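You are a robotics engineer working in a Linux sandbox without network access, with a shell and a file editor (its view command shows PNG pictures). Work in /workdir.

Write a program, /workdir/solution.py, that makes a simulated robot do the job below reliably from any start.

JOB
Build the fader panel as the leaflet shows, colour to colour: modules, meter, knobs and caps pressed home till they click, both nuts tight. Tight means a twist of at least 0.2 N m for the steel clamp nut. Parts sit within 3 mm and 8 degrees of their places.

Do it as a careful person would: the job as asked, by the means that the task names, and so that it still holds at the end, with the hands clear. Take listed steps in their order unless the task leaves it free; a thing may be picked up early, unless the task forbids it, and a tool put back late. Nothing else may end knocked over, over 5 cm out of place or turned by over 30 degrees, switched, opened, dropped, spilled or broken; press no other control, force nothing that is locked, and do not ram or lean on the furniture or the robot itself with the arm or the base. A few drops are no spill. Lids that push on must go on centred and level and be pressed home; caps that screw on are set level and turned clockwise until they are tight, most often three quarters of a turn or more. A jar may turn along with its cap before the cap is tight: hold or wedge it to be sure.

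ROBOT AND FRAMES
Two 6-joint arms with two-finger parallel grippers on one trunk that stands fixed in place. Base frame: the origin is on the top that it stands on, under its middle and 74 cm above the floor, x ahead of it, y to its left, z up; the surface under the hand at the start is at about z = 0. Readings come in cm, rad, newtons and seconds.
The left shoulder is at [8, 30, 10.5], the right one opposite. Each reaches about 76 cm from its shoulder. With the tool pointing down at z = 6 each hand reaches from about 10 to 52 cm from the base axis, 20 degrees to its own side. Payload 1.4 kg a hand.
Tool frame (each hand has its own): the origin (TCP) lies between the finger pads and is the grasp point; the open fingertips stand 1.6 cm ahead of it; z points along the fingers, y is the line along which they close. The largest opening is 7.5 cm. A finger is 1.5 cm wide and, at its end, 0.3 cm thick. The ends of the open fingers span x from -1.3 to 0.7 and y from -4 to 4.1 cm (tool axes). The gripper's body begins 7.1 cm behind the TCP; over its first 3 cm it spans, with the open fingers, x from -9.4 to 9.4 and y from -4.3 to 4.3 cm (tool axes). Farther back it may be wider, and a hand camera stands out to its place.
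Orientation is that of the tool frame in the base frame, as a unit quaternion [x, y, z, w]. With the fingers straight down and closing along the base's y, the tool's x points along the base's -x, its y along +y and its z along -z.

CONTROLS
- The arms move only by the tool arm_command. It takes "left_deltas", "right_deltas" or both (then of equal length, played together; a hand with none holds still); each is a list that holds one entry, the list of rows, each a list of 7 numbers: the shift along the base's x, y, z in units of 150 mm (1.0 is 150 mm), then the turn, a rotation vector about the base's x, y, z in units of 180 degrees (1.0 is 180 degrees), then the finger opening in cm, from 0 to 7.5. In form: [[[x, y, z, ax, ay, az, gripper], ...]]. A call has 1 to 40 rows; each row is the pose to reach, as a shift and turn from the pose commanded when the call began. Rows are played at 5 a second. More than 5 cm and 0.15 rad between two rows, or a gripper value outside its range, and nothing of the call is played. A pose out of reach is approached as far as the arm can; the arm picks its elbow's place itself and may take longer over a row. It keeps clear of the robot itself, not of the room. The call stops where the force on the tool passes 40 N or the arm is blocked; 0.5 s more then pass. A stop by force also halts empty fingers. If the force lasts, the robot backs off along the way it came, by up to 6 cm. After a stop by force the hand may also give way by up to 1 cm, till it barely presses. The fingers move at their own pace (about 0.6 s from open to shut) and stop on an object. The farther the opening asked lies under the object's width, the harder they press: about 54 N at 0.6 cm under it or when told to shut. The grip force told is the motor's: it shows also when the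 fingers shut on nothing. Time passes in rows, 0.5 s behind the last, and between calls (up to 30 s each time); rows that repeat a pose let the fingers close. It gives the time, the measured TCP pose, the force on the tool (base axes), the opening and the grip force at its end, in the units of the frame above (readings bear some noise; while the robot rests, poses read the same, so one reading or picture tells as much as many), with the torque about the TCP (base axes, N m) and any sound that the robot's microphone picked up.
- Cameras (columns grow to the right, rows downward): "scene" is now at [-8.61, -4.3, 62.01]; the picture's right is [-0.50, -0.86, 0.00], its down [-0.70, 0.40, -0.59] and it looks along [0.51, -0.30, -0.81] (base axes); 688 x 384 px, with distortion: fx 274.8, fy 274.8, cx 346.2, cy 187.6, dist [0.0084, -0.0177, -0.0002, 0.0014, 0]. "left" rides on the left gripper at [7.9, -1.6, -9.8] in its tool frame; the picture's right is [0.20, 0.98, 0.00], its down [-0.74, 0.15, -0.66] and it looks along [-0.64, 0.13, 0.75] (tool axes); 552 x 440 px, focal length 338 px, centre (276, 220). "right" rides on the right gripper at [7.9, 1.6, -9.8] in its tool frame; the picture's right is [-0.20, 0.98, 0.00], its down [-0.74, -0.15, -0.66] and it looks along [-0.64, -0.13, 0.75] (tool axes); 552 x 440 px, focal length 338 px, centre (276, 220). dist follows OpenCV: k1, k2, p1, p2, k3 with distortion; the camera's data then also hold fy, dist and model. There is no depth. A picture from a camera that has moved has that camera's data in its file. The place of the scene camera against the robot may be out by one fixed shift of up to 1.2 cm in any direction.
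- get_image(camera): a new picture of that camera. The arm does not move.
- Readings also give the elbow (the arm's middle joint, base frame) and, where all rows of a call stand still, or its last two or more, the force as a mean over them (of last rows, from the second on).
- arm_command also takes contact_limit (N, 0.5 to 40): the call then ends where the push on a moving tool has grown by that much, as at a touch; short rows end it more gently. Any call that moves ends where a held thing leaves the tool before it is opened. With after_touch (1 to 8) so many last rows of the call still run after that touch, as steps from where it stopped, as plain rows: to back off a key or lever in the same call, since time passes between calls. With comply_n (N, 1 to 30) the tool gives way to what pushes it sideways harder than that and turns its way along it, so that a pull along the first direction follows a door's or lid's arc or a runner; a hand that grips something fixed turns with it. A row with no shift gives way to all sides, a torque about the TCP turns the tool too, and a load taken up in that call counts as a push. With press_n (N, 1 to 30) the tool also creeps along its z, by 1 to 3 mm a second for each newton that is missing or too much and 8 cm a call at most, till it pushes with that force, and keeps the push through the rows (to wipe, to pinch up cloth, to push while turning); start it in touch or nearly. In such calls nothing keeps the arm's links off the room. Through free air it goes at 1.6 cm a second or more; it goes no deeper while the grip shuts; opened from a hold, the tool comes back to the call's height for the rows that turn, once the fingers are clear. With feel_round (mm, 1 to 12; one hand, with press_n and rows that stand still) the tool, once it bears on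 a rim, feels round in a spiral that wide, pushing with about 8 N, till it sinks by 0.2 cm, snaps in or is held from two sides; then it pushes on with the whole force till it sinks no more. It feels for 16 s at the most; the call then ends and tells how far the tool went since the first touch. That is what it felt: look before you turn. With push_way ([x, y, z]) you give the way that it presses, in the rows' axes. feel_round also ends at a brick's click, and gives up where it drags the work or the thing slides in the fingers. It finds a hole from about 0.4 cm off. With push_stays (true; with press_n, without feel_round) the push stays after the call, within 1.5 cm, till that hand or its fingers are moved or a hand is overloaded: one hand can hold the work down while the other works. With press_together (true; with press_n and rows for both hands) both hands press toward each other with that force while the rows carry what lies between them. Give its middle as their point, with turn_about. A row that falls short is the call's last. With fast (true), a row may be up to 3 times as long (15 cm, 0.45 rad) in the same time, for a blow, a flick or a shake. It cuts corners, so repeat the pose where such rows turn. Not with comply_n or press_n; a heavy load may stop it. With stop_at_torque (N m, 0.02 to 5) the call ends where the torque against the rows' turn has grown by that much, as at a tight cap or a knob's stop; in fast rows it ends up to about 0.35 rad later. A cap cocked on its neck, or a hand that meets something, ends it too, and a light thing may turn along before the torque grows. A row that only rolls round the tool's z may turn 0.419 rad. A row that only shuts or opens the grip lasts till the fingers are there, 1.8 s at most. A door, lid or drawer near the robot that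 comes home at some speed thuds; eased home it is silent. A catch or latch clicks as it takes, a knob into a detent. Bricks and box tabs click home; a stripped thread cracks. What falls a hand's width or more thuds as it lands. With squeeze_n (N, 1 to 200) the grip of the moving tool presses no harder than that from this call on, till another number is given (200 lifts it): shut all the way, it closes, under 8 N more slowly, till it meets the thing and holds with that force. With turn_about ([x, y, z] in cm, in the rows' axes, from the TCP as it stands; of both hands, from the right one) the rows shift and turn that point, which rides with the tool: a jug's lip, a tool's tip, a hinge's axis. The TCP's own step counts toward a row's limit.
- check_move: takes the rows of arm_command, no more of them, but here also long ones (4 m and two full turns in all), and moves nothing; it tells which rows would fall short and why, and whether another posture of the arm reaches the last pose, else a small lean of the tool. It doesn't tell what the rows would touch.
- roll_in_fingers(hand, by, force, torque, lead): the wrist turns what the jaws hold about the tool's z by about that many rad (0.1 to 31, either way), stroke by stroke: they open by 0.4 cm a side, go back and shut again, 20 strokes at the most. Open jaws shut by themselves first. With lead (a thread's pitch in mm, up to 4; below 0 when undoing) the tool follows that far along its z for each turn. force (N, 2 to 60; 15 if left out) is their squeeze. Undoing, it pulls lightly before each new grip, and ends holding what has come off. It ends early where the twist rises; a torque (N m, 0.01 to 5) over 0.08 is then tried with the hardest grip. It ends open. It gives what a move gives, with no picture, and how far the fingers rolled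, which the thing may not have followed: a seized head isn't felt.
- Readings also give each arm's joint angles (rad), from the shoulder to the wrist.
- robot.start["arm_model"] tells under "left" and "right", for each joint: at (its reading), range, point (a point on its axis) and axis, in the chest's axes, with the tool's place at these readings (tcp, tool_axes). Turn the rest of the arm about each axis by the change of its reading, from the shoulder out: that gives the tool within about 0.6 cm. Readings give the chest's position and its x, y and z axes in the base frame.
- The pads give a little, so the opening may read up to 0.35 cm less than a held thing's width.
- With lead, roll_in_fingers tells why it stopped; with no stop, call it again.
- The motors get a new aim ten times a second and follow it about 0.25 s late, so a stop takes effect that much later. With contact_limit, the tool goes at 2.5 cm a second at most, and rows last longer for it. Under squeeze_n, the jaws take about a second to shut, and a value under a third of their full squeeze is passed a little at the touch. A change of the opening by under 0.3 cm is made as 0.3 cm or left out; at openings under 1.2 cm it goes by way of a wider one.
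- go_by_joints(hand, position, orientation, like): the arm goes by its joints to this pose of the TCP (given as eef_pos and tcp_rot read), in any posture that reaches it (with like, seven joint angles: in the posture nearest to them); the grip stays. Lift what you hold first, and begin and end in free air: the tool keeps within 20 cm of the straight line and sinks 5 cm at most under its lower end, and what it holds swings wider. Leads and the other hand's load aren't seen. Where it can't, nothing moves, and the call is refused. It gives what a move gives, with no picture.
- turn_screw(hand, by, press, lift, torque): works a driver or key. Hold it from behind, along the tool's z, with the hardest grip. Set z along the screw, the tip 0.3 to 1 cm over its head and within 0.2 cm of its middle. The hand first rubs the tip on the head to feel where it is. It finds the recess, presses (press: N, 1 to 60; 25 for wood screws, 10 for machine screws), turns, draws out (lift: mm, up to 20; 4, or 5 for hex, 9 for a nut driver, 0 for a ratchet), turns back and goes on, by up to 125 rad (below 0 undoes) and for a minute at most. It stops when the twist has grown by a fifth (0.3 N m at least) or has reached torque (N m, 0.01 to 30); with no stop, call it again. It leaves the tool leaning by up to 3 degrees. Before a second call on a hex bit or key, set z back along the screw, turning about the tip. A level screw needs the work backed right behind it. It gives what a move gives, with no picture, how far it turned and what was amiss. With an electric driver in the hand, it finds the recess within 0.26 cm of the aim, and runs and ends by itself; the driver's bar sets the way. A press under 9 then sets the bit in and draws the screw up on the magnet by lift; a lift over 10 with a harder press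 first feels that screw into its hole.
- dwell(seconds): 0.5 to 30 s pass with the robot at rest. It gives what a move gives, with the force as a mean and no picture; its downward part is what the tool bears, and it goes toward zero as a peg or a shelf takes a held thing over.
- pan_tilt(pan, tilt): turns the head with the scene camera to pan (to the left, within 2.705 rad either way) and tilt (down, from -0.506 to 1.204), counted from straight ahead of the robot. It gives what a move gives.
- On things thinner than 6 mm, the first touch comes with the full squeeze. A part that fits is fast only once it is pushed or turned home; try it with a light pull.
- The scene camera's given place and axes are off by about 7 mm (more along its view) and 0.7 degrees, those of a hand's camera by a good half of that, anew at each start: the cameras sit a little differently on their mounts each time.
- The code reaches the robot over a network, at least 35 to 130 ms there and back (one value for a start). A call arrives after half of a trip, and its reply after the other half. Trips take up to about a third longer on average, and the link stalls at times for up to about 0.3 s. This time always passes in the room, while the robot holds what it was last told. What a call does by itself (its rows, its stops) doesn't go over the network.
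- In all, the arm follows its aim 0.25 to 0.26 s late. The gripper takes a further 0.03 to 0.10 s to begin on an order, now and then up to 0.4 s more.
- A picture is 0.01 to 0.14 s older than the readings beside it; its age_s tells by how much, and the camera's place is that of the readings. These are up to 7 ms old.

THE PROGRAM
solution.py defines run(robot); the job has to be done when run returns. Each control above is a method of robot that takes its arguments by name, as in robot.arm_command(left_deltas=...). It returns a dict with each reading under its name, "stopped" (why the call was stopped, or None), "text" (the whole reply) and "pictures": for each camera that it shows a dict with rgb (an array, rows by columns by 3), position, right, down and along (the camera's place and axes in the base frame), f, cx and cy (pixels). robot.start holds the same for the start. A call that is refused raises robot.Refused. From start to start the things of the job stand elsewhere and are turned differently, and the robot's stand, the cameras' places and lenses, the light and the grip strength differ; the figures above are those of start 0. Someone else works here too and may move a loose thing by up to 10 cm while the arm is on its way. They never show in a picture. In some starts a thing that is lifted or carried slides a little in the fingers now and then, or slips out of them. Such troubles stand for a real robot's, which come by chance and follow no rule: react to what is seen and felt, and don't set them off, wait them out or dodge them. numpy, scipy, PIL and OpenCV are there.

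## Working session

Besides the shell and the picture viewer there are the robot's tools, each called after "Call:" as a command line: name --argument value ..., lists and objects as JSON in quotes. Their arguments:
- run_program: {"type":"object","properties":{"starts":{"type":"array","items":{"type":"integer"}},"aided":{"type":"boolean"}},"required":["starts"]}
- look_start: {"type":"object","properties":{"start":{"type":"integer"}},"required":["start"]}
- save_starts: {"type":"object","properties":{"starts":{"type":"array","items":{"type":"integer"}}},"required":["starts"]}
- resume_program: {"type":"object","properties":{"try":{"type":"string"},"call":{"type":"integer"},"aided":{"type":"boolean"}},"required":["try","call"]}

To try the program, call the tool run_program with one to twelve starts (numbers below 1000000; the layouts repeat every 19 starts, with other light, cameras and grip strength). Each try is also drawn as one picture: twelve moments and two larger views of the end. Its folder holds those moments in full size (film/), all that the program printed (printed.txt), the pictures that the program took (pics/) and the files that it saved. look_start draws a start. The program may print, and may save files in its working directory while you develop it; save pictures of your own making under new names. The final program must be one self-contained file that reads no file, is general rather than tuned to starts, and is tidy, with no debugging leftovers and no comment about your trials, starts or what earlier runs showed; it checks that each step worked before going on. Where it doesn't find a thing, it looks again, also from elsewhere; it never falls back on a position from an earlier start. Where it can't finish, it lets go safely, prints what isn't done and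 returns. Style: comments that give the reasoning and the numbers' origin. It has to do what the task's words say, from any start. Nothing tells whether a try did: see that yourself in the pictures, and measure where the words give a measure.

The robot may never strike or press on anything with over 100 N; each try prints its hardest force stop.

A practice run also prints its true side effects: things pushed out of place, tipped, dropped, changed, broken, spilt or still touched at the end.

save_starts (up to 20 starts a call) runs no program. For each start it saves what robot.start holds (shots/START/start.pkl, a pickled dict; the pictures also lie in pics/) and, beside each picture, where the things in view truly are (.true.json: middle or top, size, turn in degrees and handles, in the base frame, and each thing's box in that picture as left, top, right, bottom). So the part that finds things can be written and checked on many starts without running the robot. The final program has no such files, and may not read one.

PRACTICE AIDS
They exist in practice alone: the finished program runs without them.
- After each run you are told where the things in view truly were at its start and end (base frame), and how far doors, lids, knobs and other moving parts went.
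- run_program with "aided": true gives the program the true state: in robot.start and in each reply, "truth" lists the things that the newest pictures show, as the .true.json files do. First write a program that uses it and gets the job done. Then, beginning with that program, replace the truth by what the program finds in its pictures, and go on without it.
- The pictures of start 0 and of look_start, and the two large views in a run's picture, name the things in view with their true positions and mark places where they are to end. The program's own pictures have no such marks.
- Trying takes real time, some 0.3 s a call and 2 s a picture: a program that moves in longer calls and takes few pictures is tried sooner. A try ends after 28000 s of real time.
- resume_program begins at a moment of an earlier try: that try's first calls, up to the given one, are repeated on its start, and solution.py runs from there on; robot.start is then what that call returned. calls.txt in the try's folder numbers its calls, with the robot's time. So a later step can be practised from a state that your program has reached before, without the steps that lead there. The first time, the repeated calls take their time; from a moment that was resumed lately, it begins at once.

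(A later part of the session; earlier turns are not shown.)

```bash
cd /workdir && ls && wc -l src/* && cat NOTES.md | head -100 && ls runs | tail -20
```

```text
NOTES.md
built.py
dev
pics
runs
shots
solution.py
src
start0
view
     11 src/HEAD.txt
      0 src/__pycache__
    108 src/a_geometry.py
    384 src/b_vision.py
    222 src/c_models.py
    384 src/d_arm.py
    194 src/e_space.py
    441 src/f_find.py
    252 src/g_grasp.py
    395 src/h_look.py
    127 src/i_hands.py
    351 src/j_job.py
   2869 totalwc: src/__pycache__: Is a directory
```

```bash
cd /workdir && cat src/HEAD.txt src/a_geometry.py src/d_arm.py
```

```text
"""Builds the fader panel: four modules, the meter, the clamp bar with its two nuts, knobs and caps.

The arms' readings are off by up to a centimetre and the parts fit to half a millimetre, so
the work goes by the hand cameras. Edge models of the console and the parts are fitted to
their pictures. Sightings of the console calibrate each arm; over the console, one picture
shows both the held part and its place, which takes the arm's errors out of the aim.

Each part is looked at from close by, taken, aimed, dipped to see whether it enters, pressed
until it clicks, and looked at once more after the fingers have left. A part that lies on its
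side or beyond the right arm's reach is first laid down better.
"""
import contextlib
import functools
import itertools
import time  # DEV

import cv2
import numpy as np
from scipy.spatial import ConvexHull
from scipy.spatial.transform import Rotation

# ---------------------------------------------------------------------------
# Poses are 4 x 4 matrices; lengths are in cm, angles in rad.
# ---------------------------------------------------------------------------

DEG = np.pi / 180
EX, EY, EZ = np.eye(3)


def unit(v):
    v = np.asarray(v, float)
    return v / np.maximum(np.linalg.norm(v, axis=-1, keepdims=True), 1e-12)


def rotation(vector):
    """The matrix of a rotation vector, or of each of many."""
    vector = np.asarray(vector, float)
    return cv2.Rodrigues(vector.reshape(3, 1))[0] if vector.ndim == 1 else Rotation.from_rotvec(vector).as_matrix()


def rotation_vector(R):
    return Rotation.from_matrix(R).as_rotvec()


def pose(position=(0, 0, 0), R=np.eye(3)):
    """One pose, or an array of them."""
    T = np.zeros(np.broadcast_shapes(np.shape(position)[:-1], R.shape[:-2]) + (4, 4))
    T[..., :3, :3], T[..., :3, 3], T[..., 3, 3] = R, position, 1
    return T


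def flat_pose(x, y, z, yaw=0.0):
    return pose((x, y, z), rotation(yaw * EZ))


def turn(vector):
    return pose(R=rotation(vector))


def inverse(T):
    return pose(-T[:3, :3].T @ T[:3, 3], T[:3, :3].T)


def apply(T, points):
    return np.asarray(points, float) @ T[:3, :3].T + T[:3, 3]


def shifted(T, by):
    """T moved by a vector of the outer frame."""
    return pose(by) @ T


def small_pose(six):
    """The pose of a shift and a rotation vector."""
    return pose(six[:3], rotation(six[3:]))


def six_of(T):
    return np.r_[T[:3, 3], rotation_vector(T[:3, :3])]


def gap(A, B):
    """Shift and turn, in the outer frame's axes, that bring pose A to pose B."""
    return np.r_[B[:3, 3] - A[:3, 3], rotation_vector(B[:3, :3] @ A[:3, :3].T)]


def nudged(T, six):
    """The converse of gap()."""
    return pose(T[:3, 3] + six[:3], rotation(six[3:]) @ T[:3, :3])


def yaw_of(T):
    return np.arctan2(T[1, 0] - T[0, 1], T[0, 0] + T[1, 1])


def wrap(angle):
    return (angle + np.pi) % (2 * np.pi) - np.pi


def angle_between(a, b):
    return np.arccos(np.clip(unit(a) @ unit(b), -1, 1))


def adjoint(T):
    """Carries small motions (shift, turn) from the axes of T into the outer frame."""
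    A = np.zeros((6, 6))
    A[:3, :3] = A[3:, 3:] = T[:3, :3]
    A[:3, 3:] = np.cross(T[:3, 3], T[:3, :3].T).T
    return A


def spread(frame, shift, twist):
    """Covariance of a pose that is uncertain along and about the axes of frame."""
    S = adjoint(frame) * np.r_[np.broadcast_to(shift, 3), np.broadcast_to(twist, 3)]
    return S @ S.T


def carried(T, covariance):
    return adjoint(T) @ covariance @ adjoint(T).T
from c_models import *
from base import say  # DEV

# ---------------------------------------------------------------------------
# An arm: where it truly is, and how to get it to a pose in spite of friction.
# ---------------------------------------------------------------------------

OPEN = 7.5
TIP = 1.48  # the fingertips' place along the tool's z, from touching the console


class Chain:
    """The arm's joints, from robot.start["arm_model"]."""

    MOVING = [0, 1, 3, 4, 5, 6]  # the third of the seven readings is a dummy

    def __init__(self, start, hand):
        model = start["arm_model"][hand]
        chest = pose(start["chest position"], np.array(start["chest axes"]).T)
        self.at, self.range = (np.array(model[k])[self.MOVING] for k in ("at", "range"))
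        self.points = apply(chest, np.array(model["point"])[self.MOVING])
        self.axes = unit(np.array(model["axis"])[self.MOVING] @ chest[:3, :3].T)
        axes = Rotation.from_matrix(np.array(model["tool_axes"]).T).as_matrix()
        self.tool = chest @ pose(model["tcp"], axes)
        # With these readings the upper arm stands upright and the rest points along +x.
        self.square = np.array([0, 0, np.pi / 2, 0, np.pi / 2, 0])
        tool, axes, points = self.frames(self.square)
        self.sign = np.sign([axes[0, 2], axes[1, 1], axes[2, 1], axes[3, 1], axes[4, 2], axes[5, 0]])
        self.foot = points[0]
        wrist = np.array([points[4, 0], points[0, 1], points[5, 2]])
        self.wrist_in_tool = apply(inverse(tool), wrist)
        self.tool_axes = tool[:3, :3]
        # The arm's plane as complex numbers: outward + 1j * upward.
        plane = [complex(p[0] - self.foot[0], p[2]) for p in (*points[1:4], wrist)]
        self.shoulder, self.links = plane[0], np.diff(plane)

    def frames(self, q):
        """The tool's pose, and each joint's axis and a point on it; q may be an array of readings."""
        R, t = np.eye(3), np.zeros(3)
        axes, points = np.empty((2, 6, *np.shape(q)[:-1], 3))
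        for j, angle in enumerate((np.asarray(q) - self.at).T):
            axes[j], points[j] = R @ self.axes[j], R @ self.points[j] + t
            R = R @ rotation(np.multiply.outer(angle, self.axes[j]))
            t = points[j] - R @ self.points[j]
        return pose(t, R) @ self.tool, axes, points

    def forward(self, q):
        return self.frames(q)[0]

    def jacobian(self, q, point=None):
        """Shift of a point (the TCP if none is given) and turn, per rad of each joint."""
        T, axes, points = self.frames(q)
        return np.r_[np.cross(axes, (T[:3, 3] if point is None else point) - points).T, axes.T]

    def solve(self, T):
        """Joint angles (elbow up) for a tool pose or an array of them; NaN where the arm is too short."""
        x, y, z = np.moveaxis(T[..., :3, :3] @ self.wrist_in_tool + T[..., :3, 3] - self.foot * (1, 1, 0), -1, 0)
        heading = np.arctan2(y, x)
        R = np.moveaxis(T[..., :3, :3] @ self.tool_axes.T, (-2, -1), (0, 1))
        out = np.cos(heading) * R[0] + np.sin(heading) * R[1]
        across = np.cos(heading) * R[1] - np.sin(heading) * R[0]
        pitch = np.arctan2(-R[2, 0], out[0])
        swing = np.arcsin(np.clip(across[0], -1, 1))
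        roll = np.arctan2(-across[2], across[1])
        upper, fore, hand = self.links
        span = np.hypot(x, y) + 1j * z - self.shoulder - hand * np.exp(-1j * pitch)
        bend = (abs(span) ** 2 - abs(upper) ** 2 - abs(fore) ** 2) / (2 * abs(upper) * abs(fore))
        elbow = np.arccos(np.clip(bend, -1, 1)) + np.angle(fore / upper)
        lift = np.angle((upper + fore * np.exp(-1j * elbow)) / span)
        angles = np.stack([heading, lift, elbow, wrap(pitch - lift - elbow), swing, roll], axis=-1)
        return np.where(np.abs(bend)[..., None] < 1, self.square + self.sign * angles, np.nan)

    def leeway(self, q):
        """How near (rad) the joints come to their ends; below 0 where they can't get there."""
        return np.nan_to_num(np.minimum(q - self.range[:, 0], self.range[:, 1] - q).min(axis=-1), nan=-1)

    def within(self, q, margin):
        return np.clip(q, self.range[:, 0] + margin, self.range[:, 1] - margin)

    def weight_torque(self, q):
        """Rough torque (N m) of the arm's own weight on each joint; it only scales the sag."""
        T, axes, p = self.frames(q)
        centres = np.array([(p[1] + p[2]) / 2, (p[2] + p[3]) / 2, p[3], p[4], apply(T, -11 * EZ)])
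        weights = np.triu(np.tile([13.7, 9.8, 4.4, 3.9, 8.8], (6, 1)), -1)
        levers = weights @ centres - weights.sum(1)[:, None] * p
        return (axes[:, 1] * levers[:, 0] - axes[:, 0] * levers[:, 1]) / 100


class Calibration:
    """What lies between the joint readings and the true poses of tool and camera.

    A state is (readings, the side of its backlash that each joint is on).
    """

    ZERO, FOOT, SAG, LASH, MOUNT = (slice(k, k + 6) for k in range(0, 30, 6))
    # Usual values and their spread. The task gives 2 to 6 degrees for the tool and about
    # 4 mm for the camera; sag (rad per N m) and backlash are from pictures of the console.
    USUAL = np.r_[np.zeros(12), np.array([0, 0, 0, 0.4, 0.7, 0]) * DEG,
                  np.array([0.15, 0.04, 0.02, 0.05, 0.08, 0.09]) * DEG, np.zeros(6)]
    SPREAD = np.r_[np.array([1.5, 1.5, 1.5, 2.5, 2.5, 2.5]) * DEG, 1.3, 1.3, 0.6, np.array([0.25, 0.25, 0.8]) * DEG,
                   np.array([0.001, 0.05, 0.08, 0.3, 0.3, 0.1]) * DEG, np.full(6, 0.05 * DEG),
                   np.full(3, 0.3), np.full(3, 0.3 * DEG)]
    # The right camera in its tool frame; the left one is its mirror image.
    RIGHT_MOUNT = small_pose(np.array([7.87, 1.623, -9.853, -0.5154, -0.6319, 1.6895]))

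    def __init__(self, chain, hand):
        self.chain = chain
        self.design = self.RIGHT_MOUNT
        if hand == "left":
            self.design = np.diag([1, -1, 1, 1]) @ self.design @ np.diag([-1, 1, 1, 1])
        self.value, self.covariance = self.USUAL.copy(), np.diag(self.SPREAD ** 2)
        self.sightings = []
        self.drift = np.eye(4)  # what the last picture showed beyond the model; it holds only near there

    @property
    def mount(self):
        return self.design @ small_pose(self.value[self.MOUNT])

    def slack(self, q, side):
        """True joint angles less their readings."""
        v = self.value
        return v[self.ZERO] + v[self.SAG] * self.chain.weight_torque(q) - v[self.LASH] * side

    @property
    def base(self):
        return self.drift @ small_pose(self.value[self.FOOT])

    def tool(self, q, side=0.0):
        return self.base @ self.chain.forward(q + self.slack(q, side))

    def rough_readings(self, poses):
        """The joint readings for many poses at once, the sag left out."""
        return self.chain.solve(inverse(self.base) @ poses) - self.value[self.ZERO]

    def readings(self, T):
        """The joint readings with which the tool truly is at T, or None."""
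        q = self.rough_readings(T)
        return None if np.isnan(q[0]) else q - self.value[self.SAG] * self.chain.weight_torque(q)

    def expect(self, state, place):
        """A thing's pose in the camera, its change with each parameter, and its scatter.

        A state of None stands for a thing that is at that place in the tool's frame.
        """
        if state is None:
            J = np.c_[np.zeros((6, 24)), -np.eye(6)]
            return inverse(self.mount) @ place, J, spread(inverse(self.mount), 0.06, 0.25 * DEG)
        q, side = state
        back = inverse(self.tool(q, side) @ self.mount)
        joints = -adjoint(back @ self.base) @ self.chain.jacobian(q + self.slack(q, side), np.zeros(3))
        J = np.c_[joints, -adjoint(back), joints * self.chain.weight_torque(q), -joints * side, -np.eye(6)]
        # The readings come in steps of 0.1 degrees.
        scatter = joints @ joints.T * (0.06 * DEG) ** 2 + spread(np.eye(4), 0.02, 0.03 * DEG)
        return back @ place, J, scatter

    def prior(self, state, place):
        T, J, scatter = self.expect(state, place)
        return T, J @ self.covariance @ J.T + scatter

    def learn(self, state, place, fit):
        """Adds a sighting of a thing whose place is known, and solves for all of them anew."""
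        self.sightings.append((state, place, fit.T, np.linalg.inv(fit.information + 1e-3 * np.eye(6))))
        del self.sightings[12:-40]
        for _ in range(3 if len(self.sightings) < 8 else 1):
            H, g = np.diag(self.SPREAD ** -2), (self.USUAL - self.value) / self.SPREAD ** 2
            for state, place, seen, blur in self.sightings:
                T, J, scatter = self.expect(state, place)
                miss, W = six_of(seen @ inverse(T)), np.linalg.inv(scatter + blur)
                if seen is not fit.T:
                    W = W / max(1.0, miss @ W @ miss / 20)
                H, g = H + J.T @ W @ J, g + J.T @ W @ miss
            self.covariance = np.linalg.inv(H)
            self.value = self.value + self.covariance @ g


class Arm:
    """Drives one arm by its joints.

    A joint follows its command (aim) only when that leads it by more than its friction
    allows, so every move is commanded that much farther. The lead that each joint needs,
    backwards and forwards, is learnt from where the moves end.
    """

    DRAG = np.array([0.007, 0.016, 0.012, 0.009, 0.012, 0.009])  # rad, from step responses
    STIFFNESS = np.array([80, 85, 75, 7, 7, 7.0])  # N m per rad, from pressing on the console
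    SLIP = 0.0025  # rad: scatter of the place where a joint sticks again
    STEP = np.array([4.6, 0.14])  # a row may go 5 cm and 0.15 rad
    SUBSETS = np.array(list(itertools.product((0, 1), repeat=6)), bool)[1:]

    def __init__(self, robot, hand):
        self.robot, self.hand = robot, hand
        self.chain = Chain(robot.start, hand)
        self.model = Calibration(self.chain, hand)
        self.q, self.side = self.joints_in(robot.start), np.zeros(6)
        self.aim, self.aim_known = self.q.copy(), False
        self.leads = np.array([-self.DRAG, self.DRAG])
        self.grip, self.parked, self.load = OPEN, False, None
        self.clicks = 0
        self.read(robot.start)

    def joints_in(self, reply):
        return np.array(reply[self.hand + "_joint angles"])[Chain.MOVING]

    @property
    def lash(self):
        return np.maximum(self.model.value[Calibration.LASH], 2e-4)

    @property
    def state(self):
        return self.q.copy(), self.side.copy()

    @property
    def here(self):
        """The joint readings that stand for the present pose, backlash taken out."""
        return self.q - self.lash * self.side

    @property
    def tool(self):
        return self.model.tool(self.q, self.side)

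    def moved_to(self, q):
        self.side = np.clip(self.side + (q - self.q) / self.lash, -1, 1)
        self.q = q

    def read(self, reply):
        self.reply = reply
        self.moved_to(self.joints_in(reply))
        self.opening = reply[self.hand + "_opening"]
        self.force = np.array(reply.get(self.hand + "_mean force", reply[self.hand + "_wrist_force"]))  # DEV
        self.clicks += any(word in str(reply.get("heard")) for word in ("snap", "click"))
        return reply

    def relax(self):
        """Takes all push off the joints. It commands them outright, while rows only tell changes."""
        aim = self.chain.within(self.q + self.leads.mean(axis=0), 0.01)
        T = self.chain.forward(aim)
        try:
            self.read(self.robot.go_by_joints(hand=self.hand, position=T[:3, 3].tolist(),
                                              orientation=Rotation.from_matrix(T[:3, :3]).as_quat().tolist(),
                                              like=np.insert(aim, 2, 0.0).tolist()))
            self.aim, self.aim_known = aim, not self.reply["stopped"]
        except self.robot.Refused:
            # So near its own body, the arm has to leave by rows from the command that it has.
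            pass

    def rows(self, aims):
        origin = self.chain.forward(self.aim)
        return {self.hand + "_deltas": [[np.r_[gap(origin, self.chain.forward(aim)) / np.repeat([15, np.pi], 3),
                                               self.grip].tolist() for aim in aims]]}

    def spaced(self, last, path, rows=1.0):
        """The path with points put in between, so that no step is longer than that many rows may be."""
        steps = []
        for q in path:
            n, size = 0, 1.0
            while size >= 1:
                n = max(n + 1, int(n * size))
                between = [last + (q - last) * k / n for k in range(n + 1)]
                poses = [self.chain.forward(point) for point in between]
                size = max((np.linalg.norm(gap(A, B).reshape(2, 3), axis=1) / (rows * self.STEP)).max()
                           for A, B in zip(poses, poses[1:]))
            steps, last = steps + between[1:], q
        return steps

    def rest(self):
        """Waits until the arm has stopped swinging, which may take more than a second."""
        for _ in range(5):
            before = self.q
            self.read(self.robot.dwell(seconds=0.5))
            say('    rest', np.rint((self.q - before) * 1000)) if np.abs(self.q - before).max() > 0.015 else 0  # DEV
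            if np.abs(self.q - before).max() < 0.008:
                return

    def command(self, aims, free=True, **options):
        """Plays joint commands as rows. free tells that the tool touches nothing at the end."""
        steps, before = self.spaced(self.aim, aims, 3 if options.get("fast") else 1), self.q
        for first in range(0, len(steps), 40):
            part = steps[first:first + 40]
            reply = self.robot.arm_command(**self.rows(part), **options)
            if not reply["stopped"]:
                for aim in part[:-1]:
                    self.moved_to(np.clip(self.q, aim - self.leads[1], aim - self.leads[0]))
            self.aim = part[-1].copy()
            self.read(reply)
            # A stop or a row that falls short sets the command back to where the arm is.
            if reply["stopped"] or "out of reach" in reply["text"] or free and np.abs(self.aim - self.q).max() > 0.09:
                self.aim, self.aim_known = self.q.copy(), False
                return reply
        if free and np.abs(self.q - before).max() > 0.1:
            self.rest()
        if free and self.aim_known:
            lead = self.aim - self.q
            for way, sign in enumerate((-1, 1)):
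                # A joint that slid shows its lead; one that should have shows that it needs more.
                shown = ((np.abs(self.q - before) > 0.003) & (sign * self.side > 0.5) & (sign * lead > 0)
                         | (sign * (lead - self.leads[way]) > 0))
                change = np.clip(lead - self.leads[way], -0.008, 0.008)
                self.leads[way] = np.clip(self.leads[way] + 0.5 * shown * change, -3 * self.DRAG, 3 * self.DRAG)
        return reply

    def leading(self, path):
        """The commands with which the joints pass along a path of readings."""
        aims, last, aim = [], self.here, self.q + self.leads.mean(axis=0)
        for q in path:
            moves = np.abs(q - last) > 0.001
            aim = np.where(moves, q + np.where(q > last, self.leads[1] + self.lash, self.leads[0] - self.lash), aim)
            last = np.where(moves, q, last)
            aims.append(aim)
        return aims

    def follow(self, path, **options):
        if not self.aim_known:
            self.relax()
        return self.command(self.leading(path), **options)

    def cruise(self, legs):
        """Follows paths one after the other. The soft arm swings about once a second,
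        and rows that are averaged over that time hardly set it off."""
        rows, last = [], self.here
        for leg in filter(len, legs):
            steps = [last] * 4 + self.spaced(last, leg, 0.95) + [leg[-1]] * 4
            rows, last = rows + [np.mean(steps[k:k + 5], axis=0) for k in range(len(steps) - 4)], leg[-1]
        self.follow(rows)

    def reaches(self, T, margin=0.05):
        """The readings for a pose, if no joint comes nearer than margin to its end."""
        q = self.model.readings(T)
        return None if q is None or self.chain.leeway(q) < margin else q

    def line(self, goal, step=1.5, origin=None):
        """The readings along the straight line to a pose; None if it leaves the arm's reach."""
        origin = self.tool if origin is None else origin
        way = gap(origin, goal)
        n = int(max(np.linalg.norm(way[:3]) / step, np.linalg.norm(way[3:]) / 0.1)) + 1
        path = [self.reaches(nudged(origin, way * k / n), 0.015) for k in range(1, n + 1)]
        return None if any(q is None for q in path) else path

    def settle(self, goal, shift=0.1, twist=1.0 * DEG, point=np.zeros(3), tries=6):
        """Small corrections until a point of the tool is near its goal; both bounds may be per axis."""
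        q = self.model.readings(goal)
        bounds = np.r_[np.broadcast_to(shift, 3), np.broadcast_to(twist, 3)]
        J = self.chain.jacobian(q, apply(self.chain.forward(q), point)) / bounds[:, None]
        for _ in range(tries):
            miss = J @ (q - self.here)
            if miss @ miss < 1:
                return
            # Each joint that is moved adds its scatter, so only those move that are worth it.
            best, step = miss @ miss, None
            for joints in self.SUBSETS:
                A = J[:, joints]
                change = np.linalg.solve(A.T @ A + np.eye(joints.sum()) / 0.05 ** 2, A.T @ miss)
                cost = ((miss - A @ change) ** 2).sum() + (A ** 2).sum() * self.SLIP ** 2
                if cost < best and np.abs(change).min() > 0.0011:
                    best, step = cost, np.eye(6)[:, joints] @ change
            if step is None:
                return
            self.follow([self.here + step])

    def lowered(self, q, point, depth):
        """Readings with a point of the tool that much lower, by the shoulder alone.

        That joint is level with the work, and while the others stick they add no scatter.
        """
        return q + np.eye(6)[1] * depth / -self.chain.jacobian(q, apply(self.chain.forward(q), point))[2, 1]

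    def pushing(self, q, point, force, twist=0.0):
        """The command with which a point of the tool, which is at the readings q, pushes down (N)
        and twists clockwise (N m)."""
        J = self.chain.jacobian(q, apply(self.chain.forward(q), point))
        torque = -force * J[2] / 100 - twist * J[5]
        drag = np.clip(torque / self.STIFFNESS, -self.DRAG, self.DRAG)
        return self.chain.within(q + self.leads.mean(axis=0) + drag + torque / self.STIFFNESS, 0.01)

    def set_grip(self, opening, **options):
        self.grip = float(np.clip(opening, 0, OPEN))
        return self.command([self.aim], free=False, **options)

    def picture(self):
        picture = Picture(self.robot.get_image(camera=self.hand)["pictures"][self.hand], self.hand)
        picture.state = self.state
        picture.camera = self.tool @ self.model.mount
        back = inverse(self.model.mount)
        picture.blockers = [solid.moved(back) for solid in gripper_solids(self.opening)]
        return picture
```

```bash
cd /workdir; cat src/e_space.py
```

```text
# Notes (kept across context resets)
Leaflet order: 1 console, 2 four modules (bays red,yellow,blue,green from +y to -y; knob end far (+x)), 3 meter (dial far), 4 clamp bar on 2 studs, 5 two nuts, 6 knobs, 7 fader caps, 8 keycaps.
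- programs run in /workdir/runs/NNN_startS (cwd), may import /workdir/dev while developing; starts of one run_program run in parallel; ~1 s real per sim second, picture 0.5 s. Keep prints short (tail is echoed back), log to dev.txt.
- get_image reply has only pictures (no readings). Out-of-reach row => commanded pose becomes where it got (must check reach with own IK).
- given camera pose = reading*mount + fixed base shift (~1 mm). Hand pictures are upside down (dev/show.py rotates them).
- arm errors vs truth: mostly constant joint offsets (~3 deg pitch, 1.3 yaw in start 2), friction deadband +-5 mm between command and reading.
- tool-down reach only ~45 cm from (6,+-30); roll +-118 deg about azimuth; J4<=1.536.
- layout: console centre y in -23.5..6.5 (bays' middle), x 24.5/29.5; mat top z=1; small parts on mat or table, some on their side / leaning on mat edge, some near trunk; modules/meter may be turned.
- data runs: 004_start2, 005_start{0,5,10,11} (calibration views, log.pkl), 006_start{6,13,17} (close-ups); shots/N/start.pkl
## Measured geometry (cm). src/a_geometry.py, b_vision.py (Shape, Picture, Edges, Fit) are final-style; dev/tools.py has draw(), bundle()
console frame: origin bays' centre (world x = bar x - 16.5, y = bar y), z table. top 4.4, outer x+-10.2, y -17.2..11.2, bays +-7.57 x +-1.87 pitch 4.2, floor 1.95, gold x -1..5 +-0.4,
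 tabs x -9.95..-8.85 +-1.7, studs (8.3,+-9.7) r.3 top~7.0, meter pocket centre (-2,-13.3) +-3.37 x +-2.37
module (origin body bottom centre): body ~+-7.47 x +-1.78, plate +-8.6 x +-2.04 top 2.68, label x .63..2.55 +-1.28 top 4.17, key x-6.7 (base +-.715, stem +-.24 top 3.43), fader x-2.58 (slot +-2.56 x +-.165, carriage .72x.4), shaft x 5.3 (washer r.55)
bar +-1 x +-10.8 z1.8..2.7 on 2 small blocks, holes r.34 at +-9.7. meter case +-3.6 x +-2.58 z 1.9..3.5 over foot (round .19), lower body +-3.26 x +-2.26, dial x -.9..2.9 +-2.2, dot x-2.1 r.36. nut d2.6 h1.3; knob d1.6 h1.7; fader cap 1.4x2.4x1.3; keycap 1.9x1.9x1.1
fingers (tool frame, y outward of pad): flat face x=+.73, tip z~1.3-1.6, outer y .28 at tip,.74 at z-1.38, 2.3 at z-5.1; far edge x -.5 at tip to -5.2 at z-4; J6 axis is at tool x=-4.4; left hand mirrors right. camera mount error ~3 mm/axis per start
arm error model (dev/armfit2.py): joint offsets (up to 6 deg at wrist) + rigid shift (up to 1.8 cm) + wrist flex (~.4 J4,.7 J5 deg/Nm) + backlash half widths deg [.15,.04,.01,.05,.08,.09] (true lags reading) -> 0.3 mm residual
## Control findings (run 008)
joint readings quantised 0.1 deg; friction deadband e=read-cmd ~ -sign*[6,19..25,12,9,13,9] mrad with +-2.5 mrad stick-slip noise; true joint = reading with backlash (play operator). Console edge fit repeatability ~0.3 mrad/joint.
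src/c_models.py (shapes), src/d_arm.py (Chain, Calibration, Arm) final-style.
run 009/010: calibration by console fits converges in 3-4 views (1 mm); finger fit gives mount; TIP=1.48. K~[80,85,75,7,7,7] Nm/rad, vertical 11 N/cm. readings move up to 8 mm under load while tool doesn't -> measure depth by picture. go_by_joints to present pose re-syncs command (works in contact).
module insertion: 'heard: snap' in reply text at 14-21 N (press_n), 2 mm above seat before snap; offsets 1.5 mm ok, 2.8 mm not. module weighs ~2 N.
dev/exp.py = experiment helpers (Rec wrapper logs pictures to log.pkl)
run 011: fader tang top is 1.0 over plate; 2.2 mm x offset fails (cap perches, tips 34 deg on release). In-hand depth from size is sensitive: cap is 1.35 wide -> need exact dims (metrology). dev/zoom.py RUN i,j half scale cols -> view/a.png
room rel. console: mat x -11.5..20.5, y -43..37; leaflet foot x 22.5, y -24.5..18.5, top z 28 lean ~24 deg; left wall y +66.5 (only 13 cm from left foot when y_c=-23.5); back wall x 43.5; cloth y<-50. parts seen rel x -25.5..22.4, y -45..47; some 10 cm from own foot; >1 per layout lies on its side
left arm: J1,J6 sign -1 (heading=-q1); right arm +1: use chain.sign
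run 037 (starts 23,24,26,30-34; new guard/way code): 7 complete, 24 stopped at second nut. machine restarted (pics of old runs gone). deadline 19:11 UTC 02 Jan
037 analysis: start24 = dropped nut probably upside down, taken as upright, slid to the bar, 'lost'. J4 falls short at stretched poses when FOOT shift points outward (true joints = readings + offsets + J^+ shift; true J4 hits 1.57; runs 038/039). guard also has the OTHER arm's foot. lying fader 10 cm from foot needs yaw-skewed picks
from d_arm import *

# ---------------------------------------------------------------------------
# What is in the hand's way, and ways round it.
# ---------------------------------------------------------------------------

BOARD = (-11.6, 20.4, -43.2, 37.2)  # the parts board: x and y bounds in the console's frame


def post_solid(x, y, radius, z0, z1):
    angle = np.arange(8) * np.pi / 4
    return Solid([(x + 1.04 * radius * np.cos(a), y + 1.04 * radius * np.sin(a), z) for a in angle for z in (z0, z1)])


def room_solids(console, base=np.eye(4)):
    """Table, board, leaflet, walls and cloth as the scene camera shows them round the console,
    the last three with a centimetre to spare; then the robot's own mast and feet."""
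    lean = 28 * np.tan(20 * DEG)
    room = [box_solid((BOARD[0], BOARD[2], -5), (BOARD[1], BOARD[3], MAT)),
            Solid([(x, y, z) for y in (-26, 20) for x, z in ((22.0, 0), (40, 0), (22.0 + lean, 28), (40, 28))]),
            box_solid((42, -100, 0), (60, 100, 90)), box_solid((-60, 65, 0), (60, 90, 90)),
            box_solid((-12, -80, 0), (14, -49, 7))]
    robot = [post_solid(0, 0, radius, 0, top) for radius, top in ((5.5, 6), (3.8, 11), (2.8, 70))]
    for y in (30, -30):
        robot += [box_solid((2.5, y - 10.2, 0), (9.8, y + 10.2, 0.5)), post_solid(6.2, y, 3.8, 0, 13)]
    table = box_solid((-100, -150, -9), (150, 150, 0))
    return [table] + [s.moved(console) for s in room] + [s.moved(base) for s in robot]


@functools.lru_cache(maxsize=32)
def hand_points(opening):
    """Points on the hand (tool frame), and how much room to leave round each."""
    fingers = []
    for z in (TIP, 1.0, 0.5, 0.0, -0.7, -1.4, -2.5, -3.7, -5.0, -6.5):
        far = np.interp(z, (-6.5, -5.0, -3.7, TIP), (-9.2, -8.2, -5.3, -0.54))
        thick = np.interp(z, (-5.1, -1.4, TIP), (2.4, 0.74, 0.28))
        for share in np.linspace(0, 1, min(6, int((0.73 - far) / 0.7) + 2)):
            x, out = 0.73 + share * (far - 0.73), thick + share * (0.28 - thick)
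            fingers += [(x, side * (opening / 2 + y), z) for side in (1, -1) for y in (0, out)]
    # The body's size is given for its first 3 cm; the wrist behind it is off the tool's axis.
    body = [(x, y, -7.1) for x in np.linspace(-9.4, 9.4, 9) for y in np.linspace(-4.3, 4.3, 5)]
    body += [(x, y, -11.5) for x in np.linspace(-9.4, 9.4, 5) for y in (-4.3, 0, 4.3)]
    body += [(x, y, z) for x in (-8.4, -4.4, -0.4) for y in (-4, 0, 4) for z in (-16, -21)]
    return np.array(fingers + body), np.r_[np.zeros(len(fingers)), np.full(len(body), 0.3)]


# The robot keeps a hand off its own body, going by its readings. These spheres on the right hand
# (x, y, z, radius) and the capsules in guard_room match check_move's answers to about 0.5 cm.
FINGER_SPHERES = np.array([(0.3, 0.4, 2.6, 0), (-1.6, 0.5, 0.6, 0.8), (0.4, 0.3, 0.1, 1.2), (0.1, 1.1, -3.9, 1.7),
                           (-0.1, 1.9, -6.4, 1.7), (-2.7, 0.3, -1.7, 1.6), (-4.1, 0.5, -3.6, 2.0),
                           (-3.5, 2.6, -6.9, 1.1), (-6.9, 0.5, -6.3, 3.0)])  # y counts from the pad
HAND_SPHERES = np.array([(-11.2, 6.6, -10, 1.5), (-11.2, -6.6, -10, 1.5), (-0.3, 4, -8.1, 1.2), (-0.3, -4, -8.1, 1.2),
                         (-11.1, 1.8, -11.5, 1.7), (8.2, 2.1, -8, 1.6), (10.5, 1.4, -8.9, 0.2), (8.4, 1.8, -11.1, 2.3),
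                         (3.9, 0.9, -13.2, 2.9), (-6, 0.6, -10.4, 4.2)])


def guard_room(chain, q, opening):
    """How far the hand is from where that guard stops it, at these readings or at each of many."""
    T, axes, (foot, shoulder, elbow, *_) = chain.frames(np.nan_to_num(q))
    finger = FINGER_SPHERES + (0, opening / 2, 0, 0)
    spheres = np.r_[finger, finger * (1, -1, 1, 1), HAND_SPHERES * (1, -np.sign(chain.foot[1]), 1, 1)]
    centres = np.moveaxis(spheres[:, :3] @ np.swapaxes(T[..., :3, :3], -1, -2) + T[..., None, :3, 3], -2, 0)
    foot, outward, up = foot * (1, 1, 0), unit((shoulder - foot) * (1, 1, 0)), unit(elbow - shoulder)
    # (one end, the way to the other, radius): the mast and its drum; the arm's foot, shoulder and upper arm
    capsules = [(np.zeros(3), 70 * EZ, 0.3), (np.zeros(3), 4 * EZ, 4.6),
                *((foot + (1.5, -8.3, z), 16.6 * EY, 1.7) for z in (0.5, 2, 3.5, 5)),
                (foot + 10.6 * EZ - outward, 3 * outward, 4.1),
                (shoulder + 1.8 * up - 2.6 * np.cross(np.cross(EZ, outward), up), 24 * up, 4.8)]
    room = np.inf
    for end, along, radius in capsules:
        share = np.clip(((centres - end) * along).sum(-1) / (along * along).sum(-1), 0, 1)
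        distance = np.linalg.norm(centres - end - share[..., None] * along, axis=-1)
        room = np.minimum(room, (distance.T - spheres[:, 3]).min(axis=-1) - radius)
    return room


class Obstacles:
    """Solids gathered for quick tests of many points."""

    def __init__(self, solids):
        self.solids = list(solids)
        self.low = np.array([s.corners.min(axis=0) for s in self.solids])
        self.high = np.array([s.corners.max(axis=0) for s in self.solids])

    def clearance(self, points, pad=0.0, most=3.0):
        """The least distance of the points from the solids, or most if it is more than that."""
        near = ((self.low < points.max(axis=0) + most) & (self.high > points.min(axis=0) - most)).all(axis=1)
        solids = [s for s, is_near in zip(self.solids, near) if is_near]
        if not solids:
            return most
        planes = np.concatenate([s.planes for s in solids])
        first = np.cumsum([0] + [len(s.planes) for s in solids[:-1]])
        distance = np.maximum.reduceat(planes[:, :3] @ points.T + planes[:, 3:], first)
        return min(most, float((distance - pad).min()))

    def room(self, arm, q, opening, load=np.zeros((0, 3))):
        """The clearance of hand, load (points in the tool's frame), elbow and forearm at these readings."""
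        points, pad = hand_points(round(opening, 1))
        joints = apply(arm.model.base, arm.chain.frames(q)[2][2:4])
        forearm = joints[0] + np.linspace(0, 1, 4)[:, None] * (joints[1] - joints[0])
        return min(self.clearance(apply(arm.model.tool(q), np.r_[points, load]), np.r_[pad, np.zeros(len(load))]),
                   self.clearance(forearm, 4.5, 8.0), guard_room(arm.chain, q, opening))

    def admit(self, T, opening, margin):
        """Whether the hand fits in at T, also if it is off sideways by margin."""
        points, pad = hand_points(round(opening, 1))
        points = apply(T, points) + margin * np.array([EX, EY, -EX, -EY])[:, None]
        return self.clearance(points.reshape(-1, 3), np.tile(pad, 4), 0.5) > 0.1


def arm_solids(arm):
    """An arm as boxes, for the other one to keep away from and to know what it hides."""
    joints = arm.chain.frames(arm.q)[2]
    cube = np.array(list(itertools.product((-4, 4), repeat=3)))
    ends = [joints[1], joints[2], joints[3], apply(arm.tool, (-4.4, 0, -14))]
    links = [Solid(np.r_[a + cube, b + cube]) for a, b in zip(ends, ends[1:])]
    return links + [Solid(apply(arm.tool, hand_points(round(arm.opening, 1))[0])[::3])]


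def raised(arm, q, height, way=EZ):
    """Readings with the TCP moved that far up, or along another way. The fingers lean outward
    as far as is needed to keep the wrist off its end and the elbow from stretching."""
    T = shifted(arm.model.tool(q), height * way)
    outward = unit((T[:3, 3] - arm.chain.foot) * (1, 1, 0))
    poses = pose(T[:3, 3], rotation(np.outer(np.arange(0, 50, 0.5) * DEG, np.cross(outward, EZ))) @ T[:3, :3])
    readings = np.nan_to_num(arm.model.rough_readings(poses))
    good = ((readings[:, 3] < arm.chain.range[3, 1] - 0.05) & (readings[:, 2] > min(q[2] - 0.02, 0.5))
            & (np.abs(readings - q).max(axis=1) < 0.7))
    return arm.chain.within(arm.model.readings(poses[np.argmax(good)]), 0.04) if good.any() else q


SLANTS = EZ + rotation(np.outer(np.arange(8) * np.pi / 4, EZ))[:, 0]


def way_out(arm, q, room):
    """Readings that lead up from q in steps of 2 cm, at a slant where that gives more room."""
    path = [q]
    for _ in range(6):
        def merit(step):
            return -np.inf if step is path[-1] else min(room(step), 2.5)

        step = raised(arm, path[-1], 2)
        if merit(step) < 2.2:
            slanted = max((raised(arm, path[-1], 2, way) for way in SLANTS), key=merit)
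            step = slanted if merit(slanted) > merit(step) + 0.3 else step
        path.append(step)
    return path


def plan_way(arm, goal, opening, solids, shunned, least=0):
    """Three paths of readings that lead to the goal (readings): up, across by the joints, and down.

    The fingers end with that opening. The way across also keeps out of the shunned solids.
    Up and down are at least that many steps long. None if no free way is found.
    """
    near, everything = Obstacles(solids), Obstacles(solids + shunned)
    load = arm.load.points if arm.load else np.zeros((0, 3))

    def room(q):
        return everything.room(arm, q, max(arm.opening, opening), load)

    def free(a, b, margin):
        n = int(np.abs(b - a) @ (45, 35, 30, 22, 22, 14) / 2.5) + 1
        order = np.argsort(np.abs(np.arange(n + 1) - n / 2))
        return all(room(a + (b - a) * k / n) >= margin for k in order)

    rise = way_out(arm, arm.here, lambda q: near.room(arm, q, arm.opening, load))
    fall = way_out(arm, goal, lambda q: near.room(arm, q, arm.opening if arm.load else opening, load))
    rooms, random = [[room(q) for q in path] for path in (rise, fall)], np.random.default_rng(least)
    for margin in (2.0, 1.0, 0.3):
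        for up, down in sorted(itertools.product(range(least, 7), repeat=2), key=sum):
            if min(rooms[0][up], rooms[1][down]) < margin:
                continue
            start, end = rise[up], fall[down]
            vias = [arm.chain.within((start + end) / 2 + random.normal(size=6) * (0.3, 0.3, 0.3, 0.2, 0.2, 0.6), 0.05)
                    for _ in range(30 if min(up, down) >= 3 and abs(up - down) in (0, 3) else 0)]
            across = [end] if free(start, end, margin) else next(
                ([via, via, end] for via in vias if free(start, via, margin) and free(via, end, margin)), None)
            if across:
                return rise[1:up + 1], across, fall[:down][::-1]
    return None


DOWN = np.diag([-1.0, 1.0, -1.0])  # the tool's axes with the fingers down and the camera looking along +x


def tool_pose(position, yaw=0.0, tilt=0.0):
    """Fingers down, the camera looking towards yaw; a tilt swings the fingertips that way."""
    return pose(position, rotation(yaw * EZ) @ rotation(-tilt * EY) @ DOWN)


def turned(R, count):
    """A rotation, turned about the vertical in count equal steps."""
    return rotation(np.outer(np.arange(count) * 2 * np.pi / count, EZ)) @ R
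```

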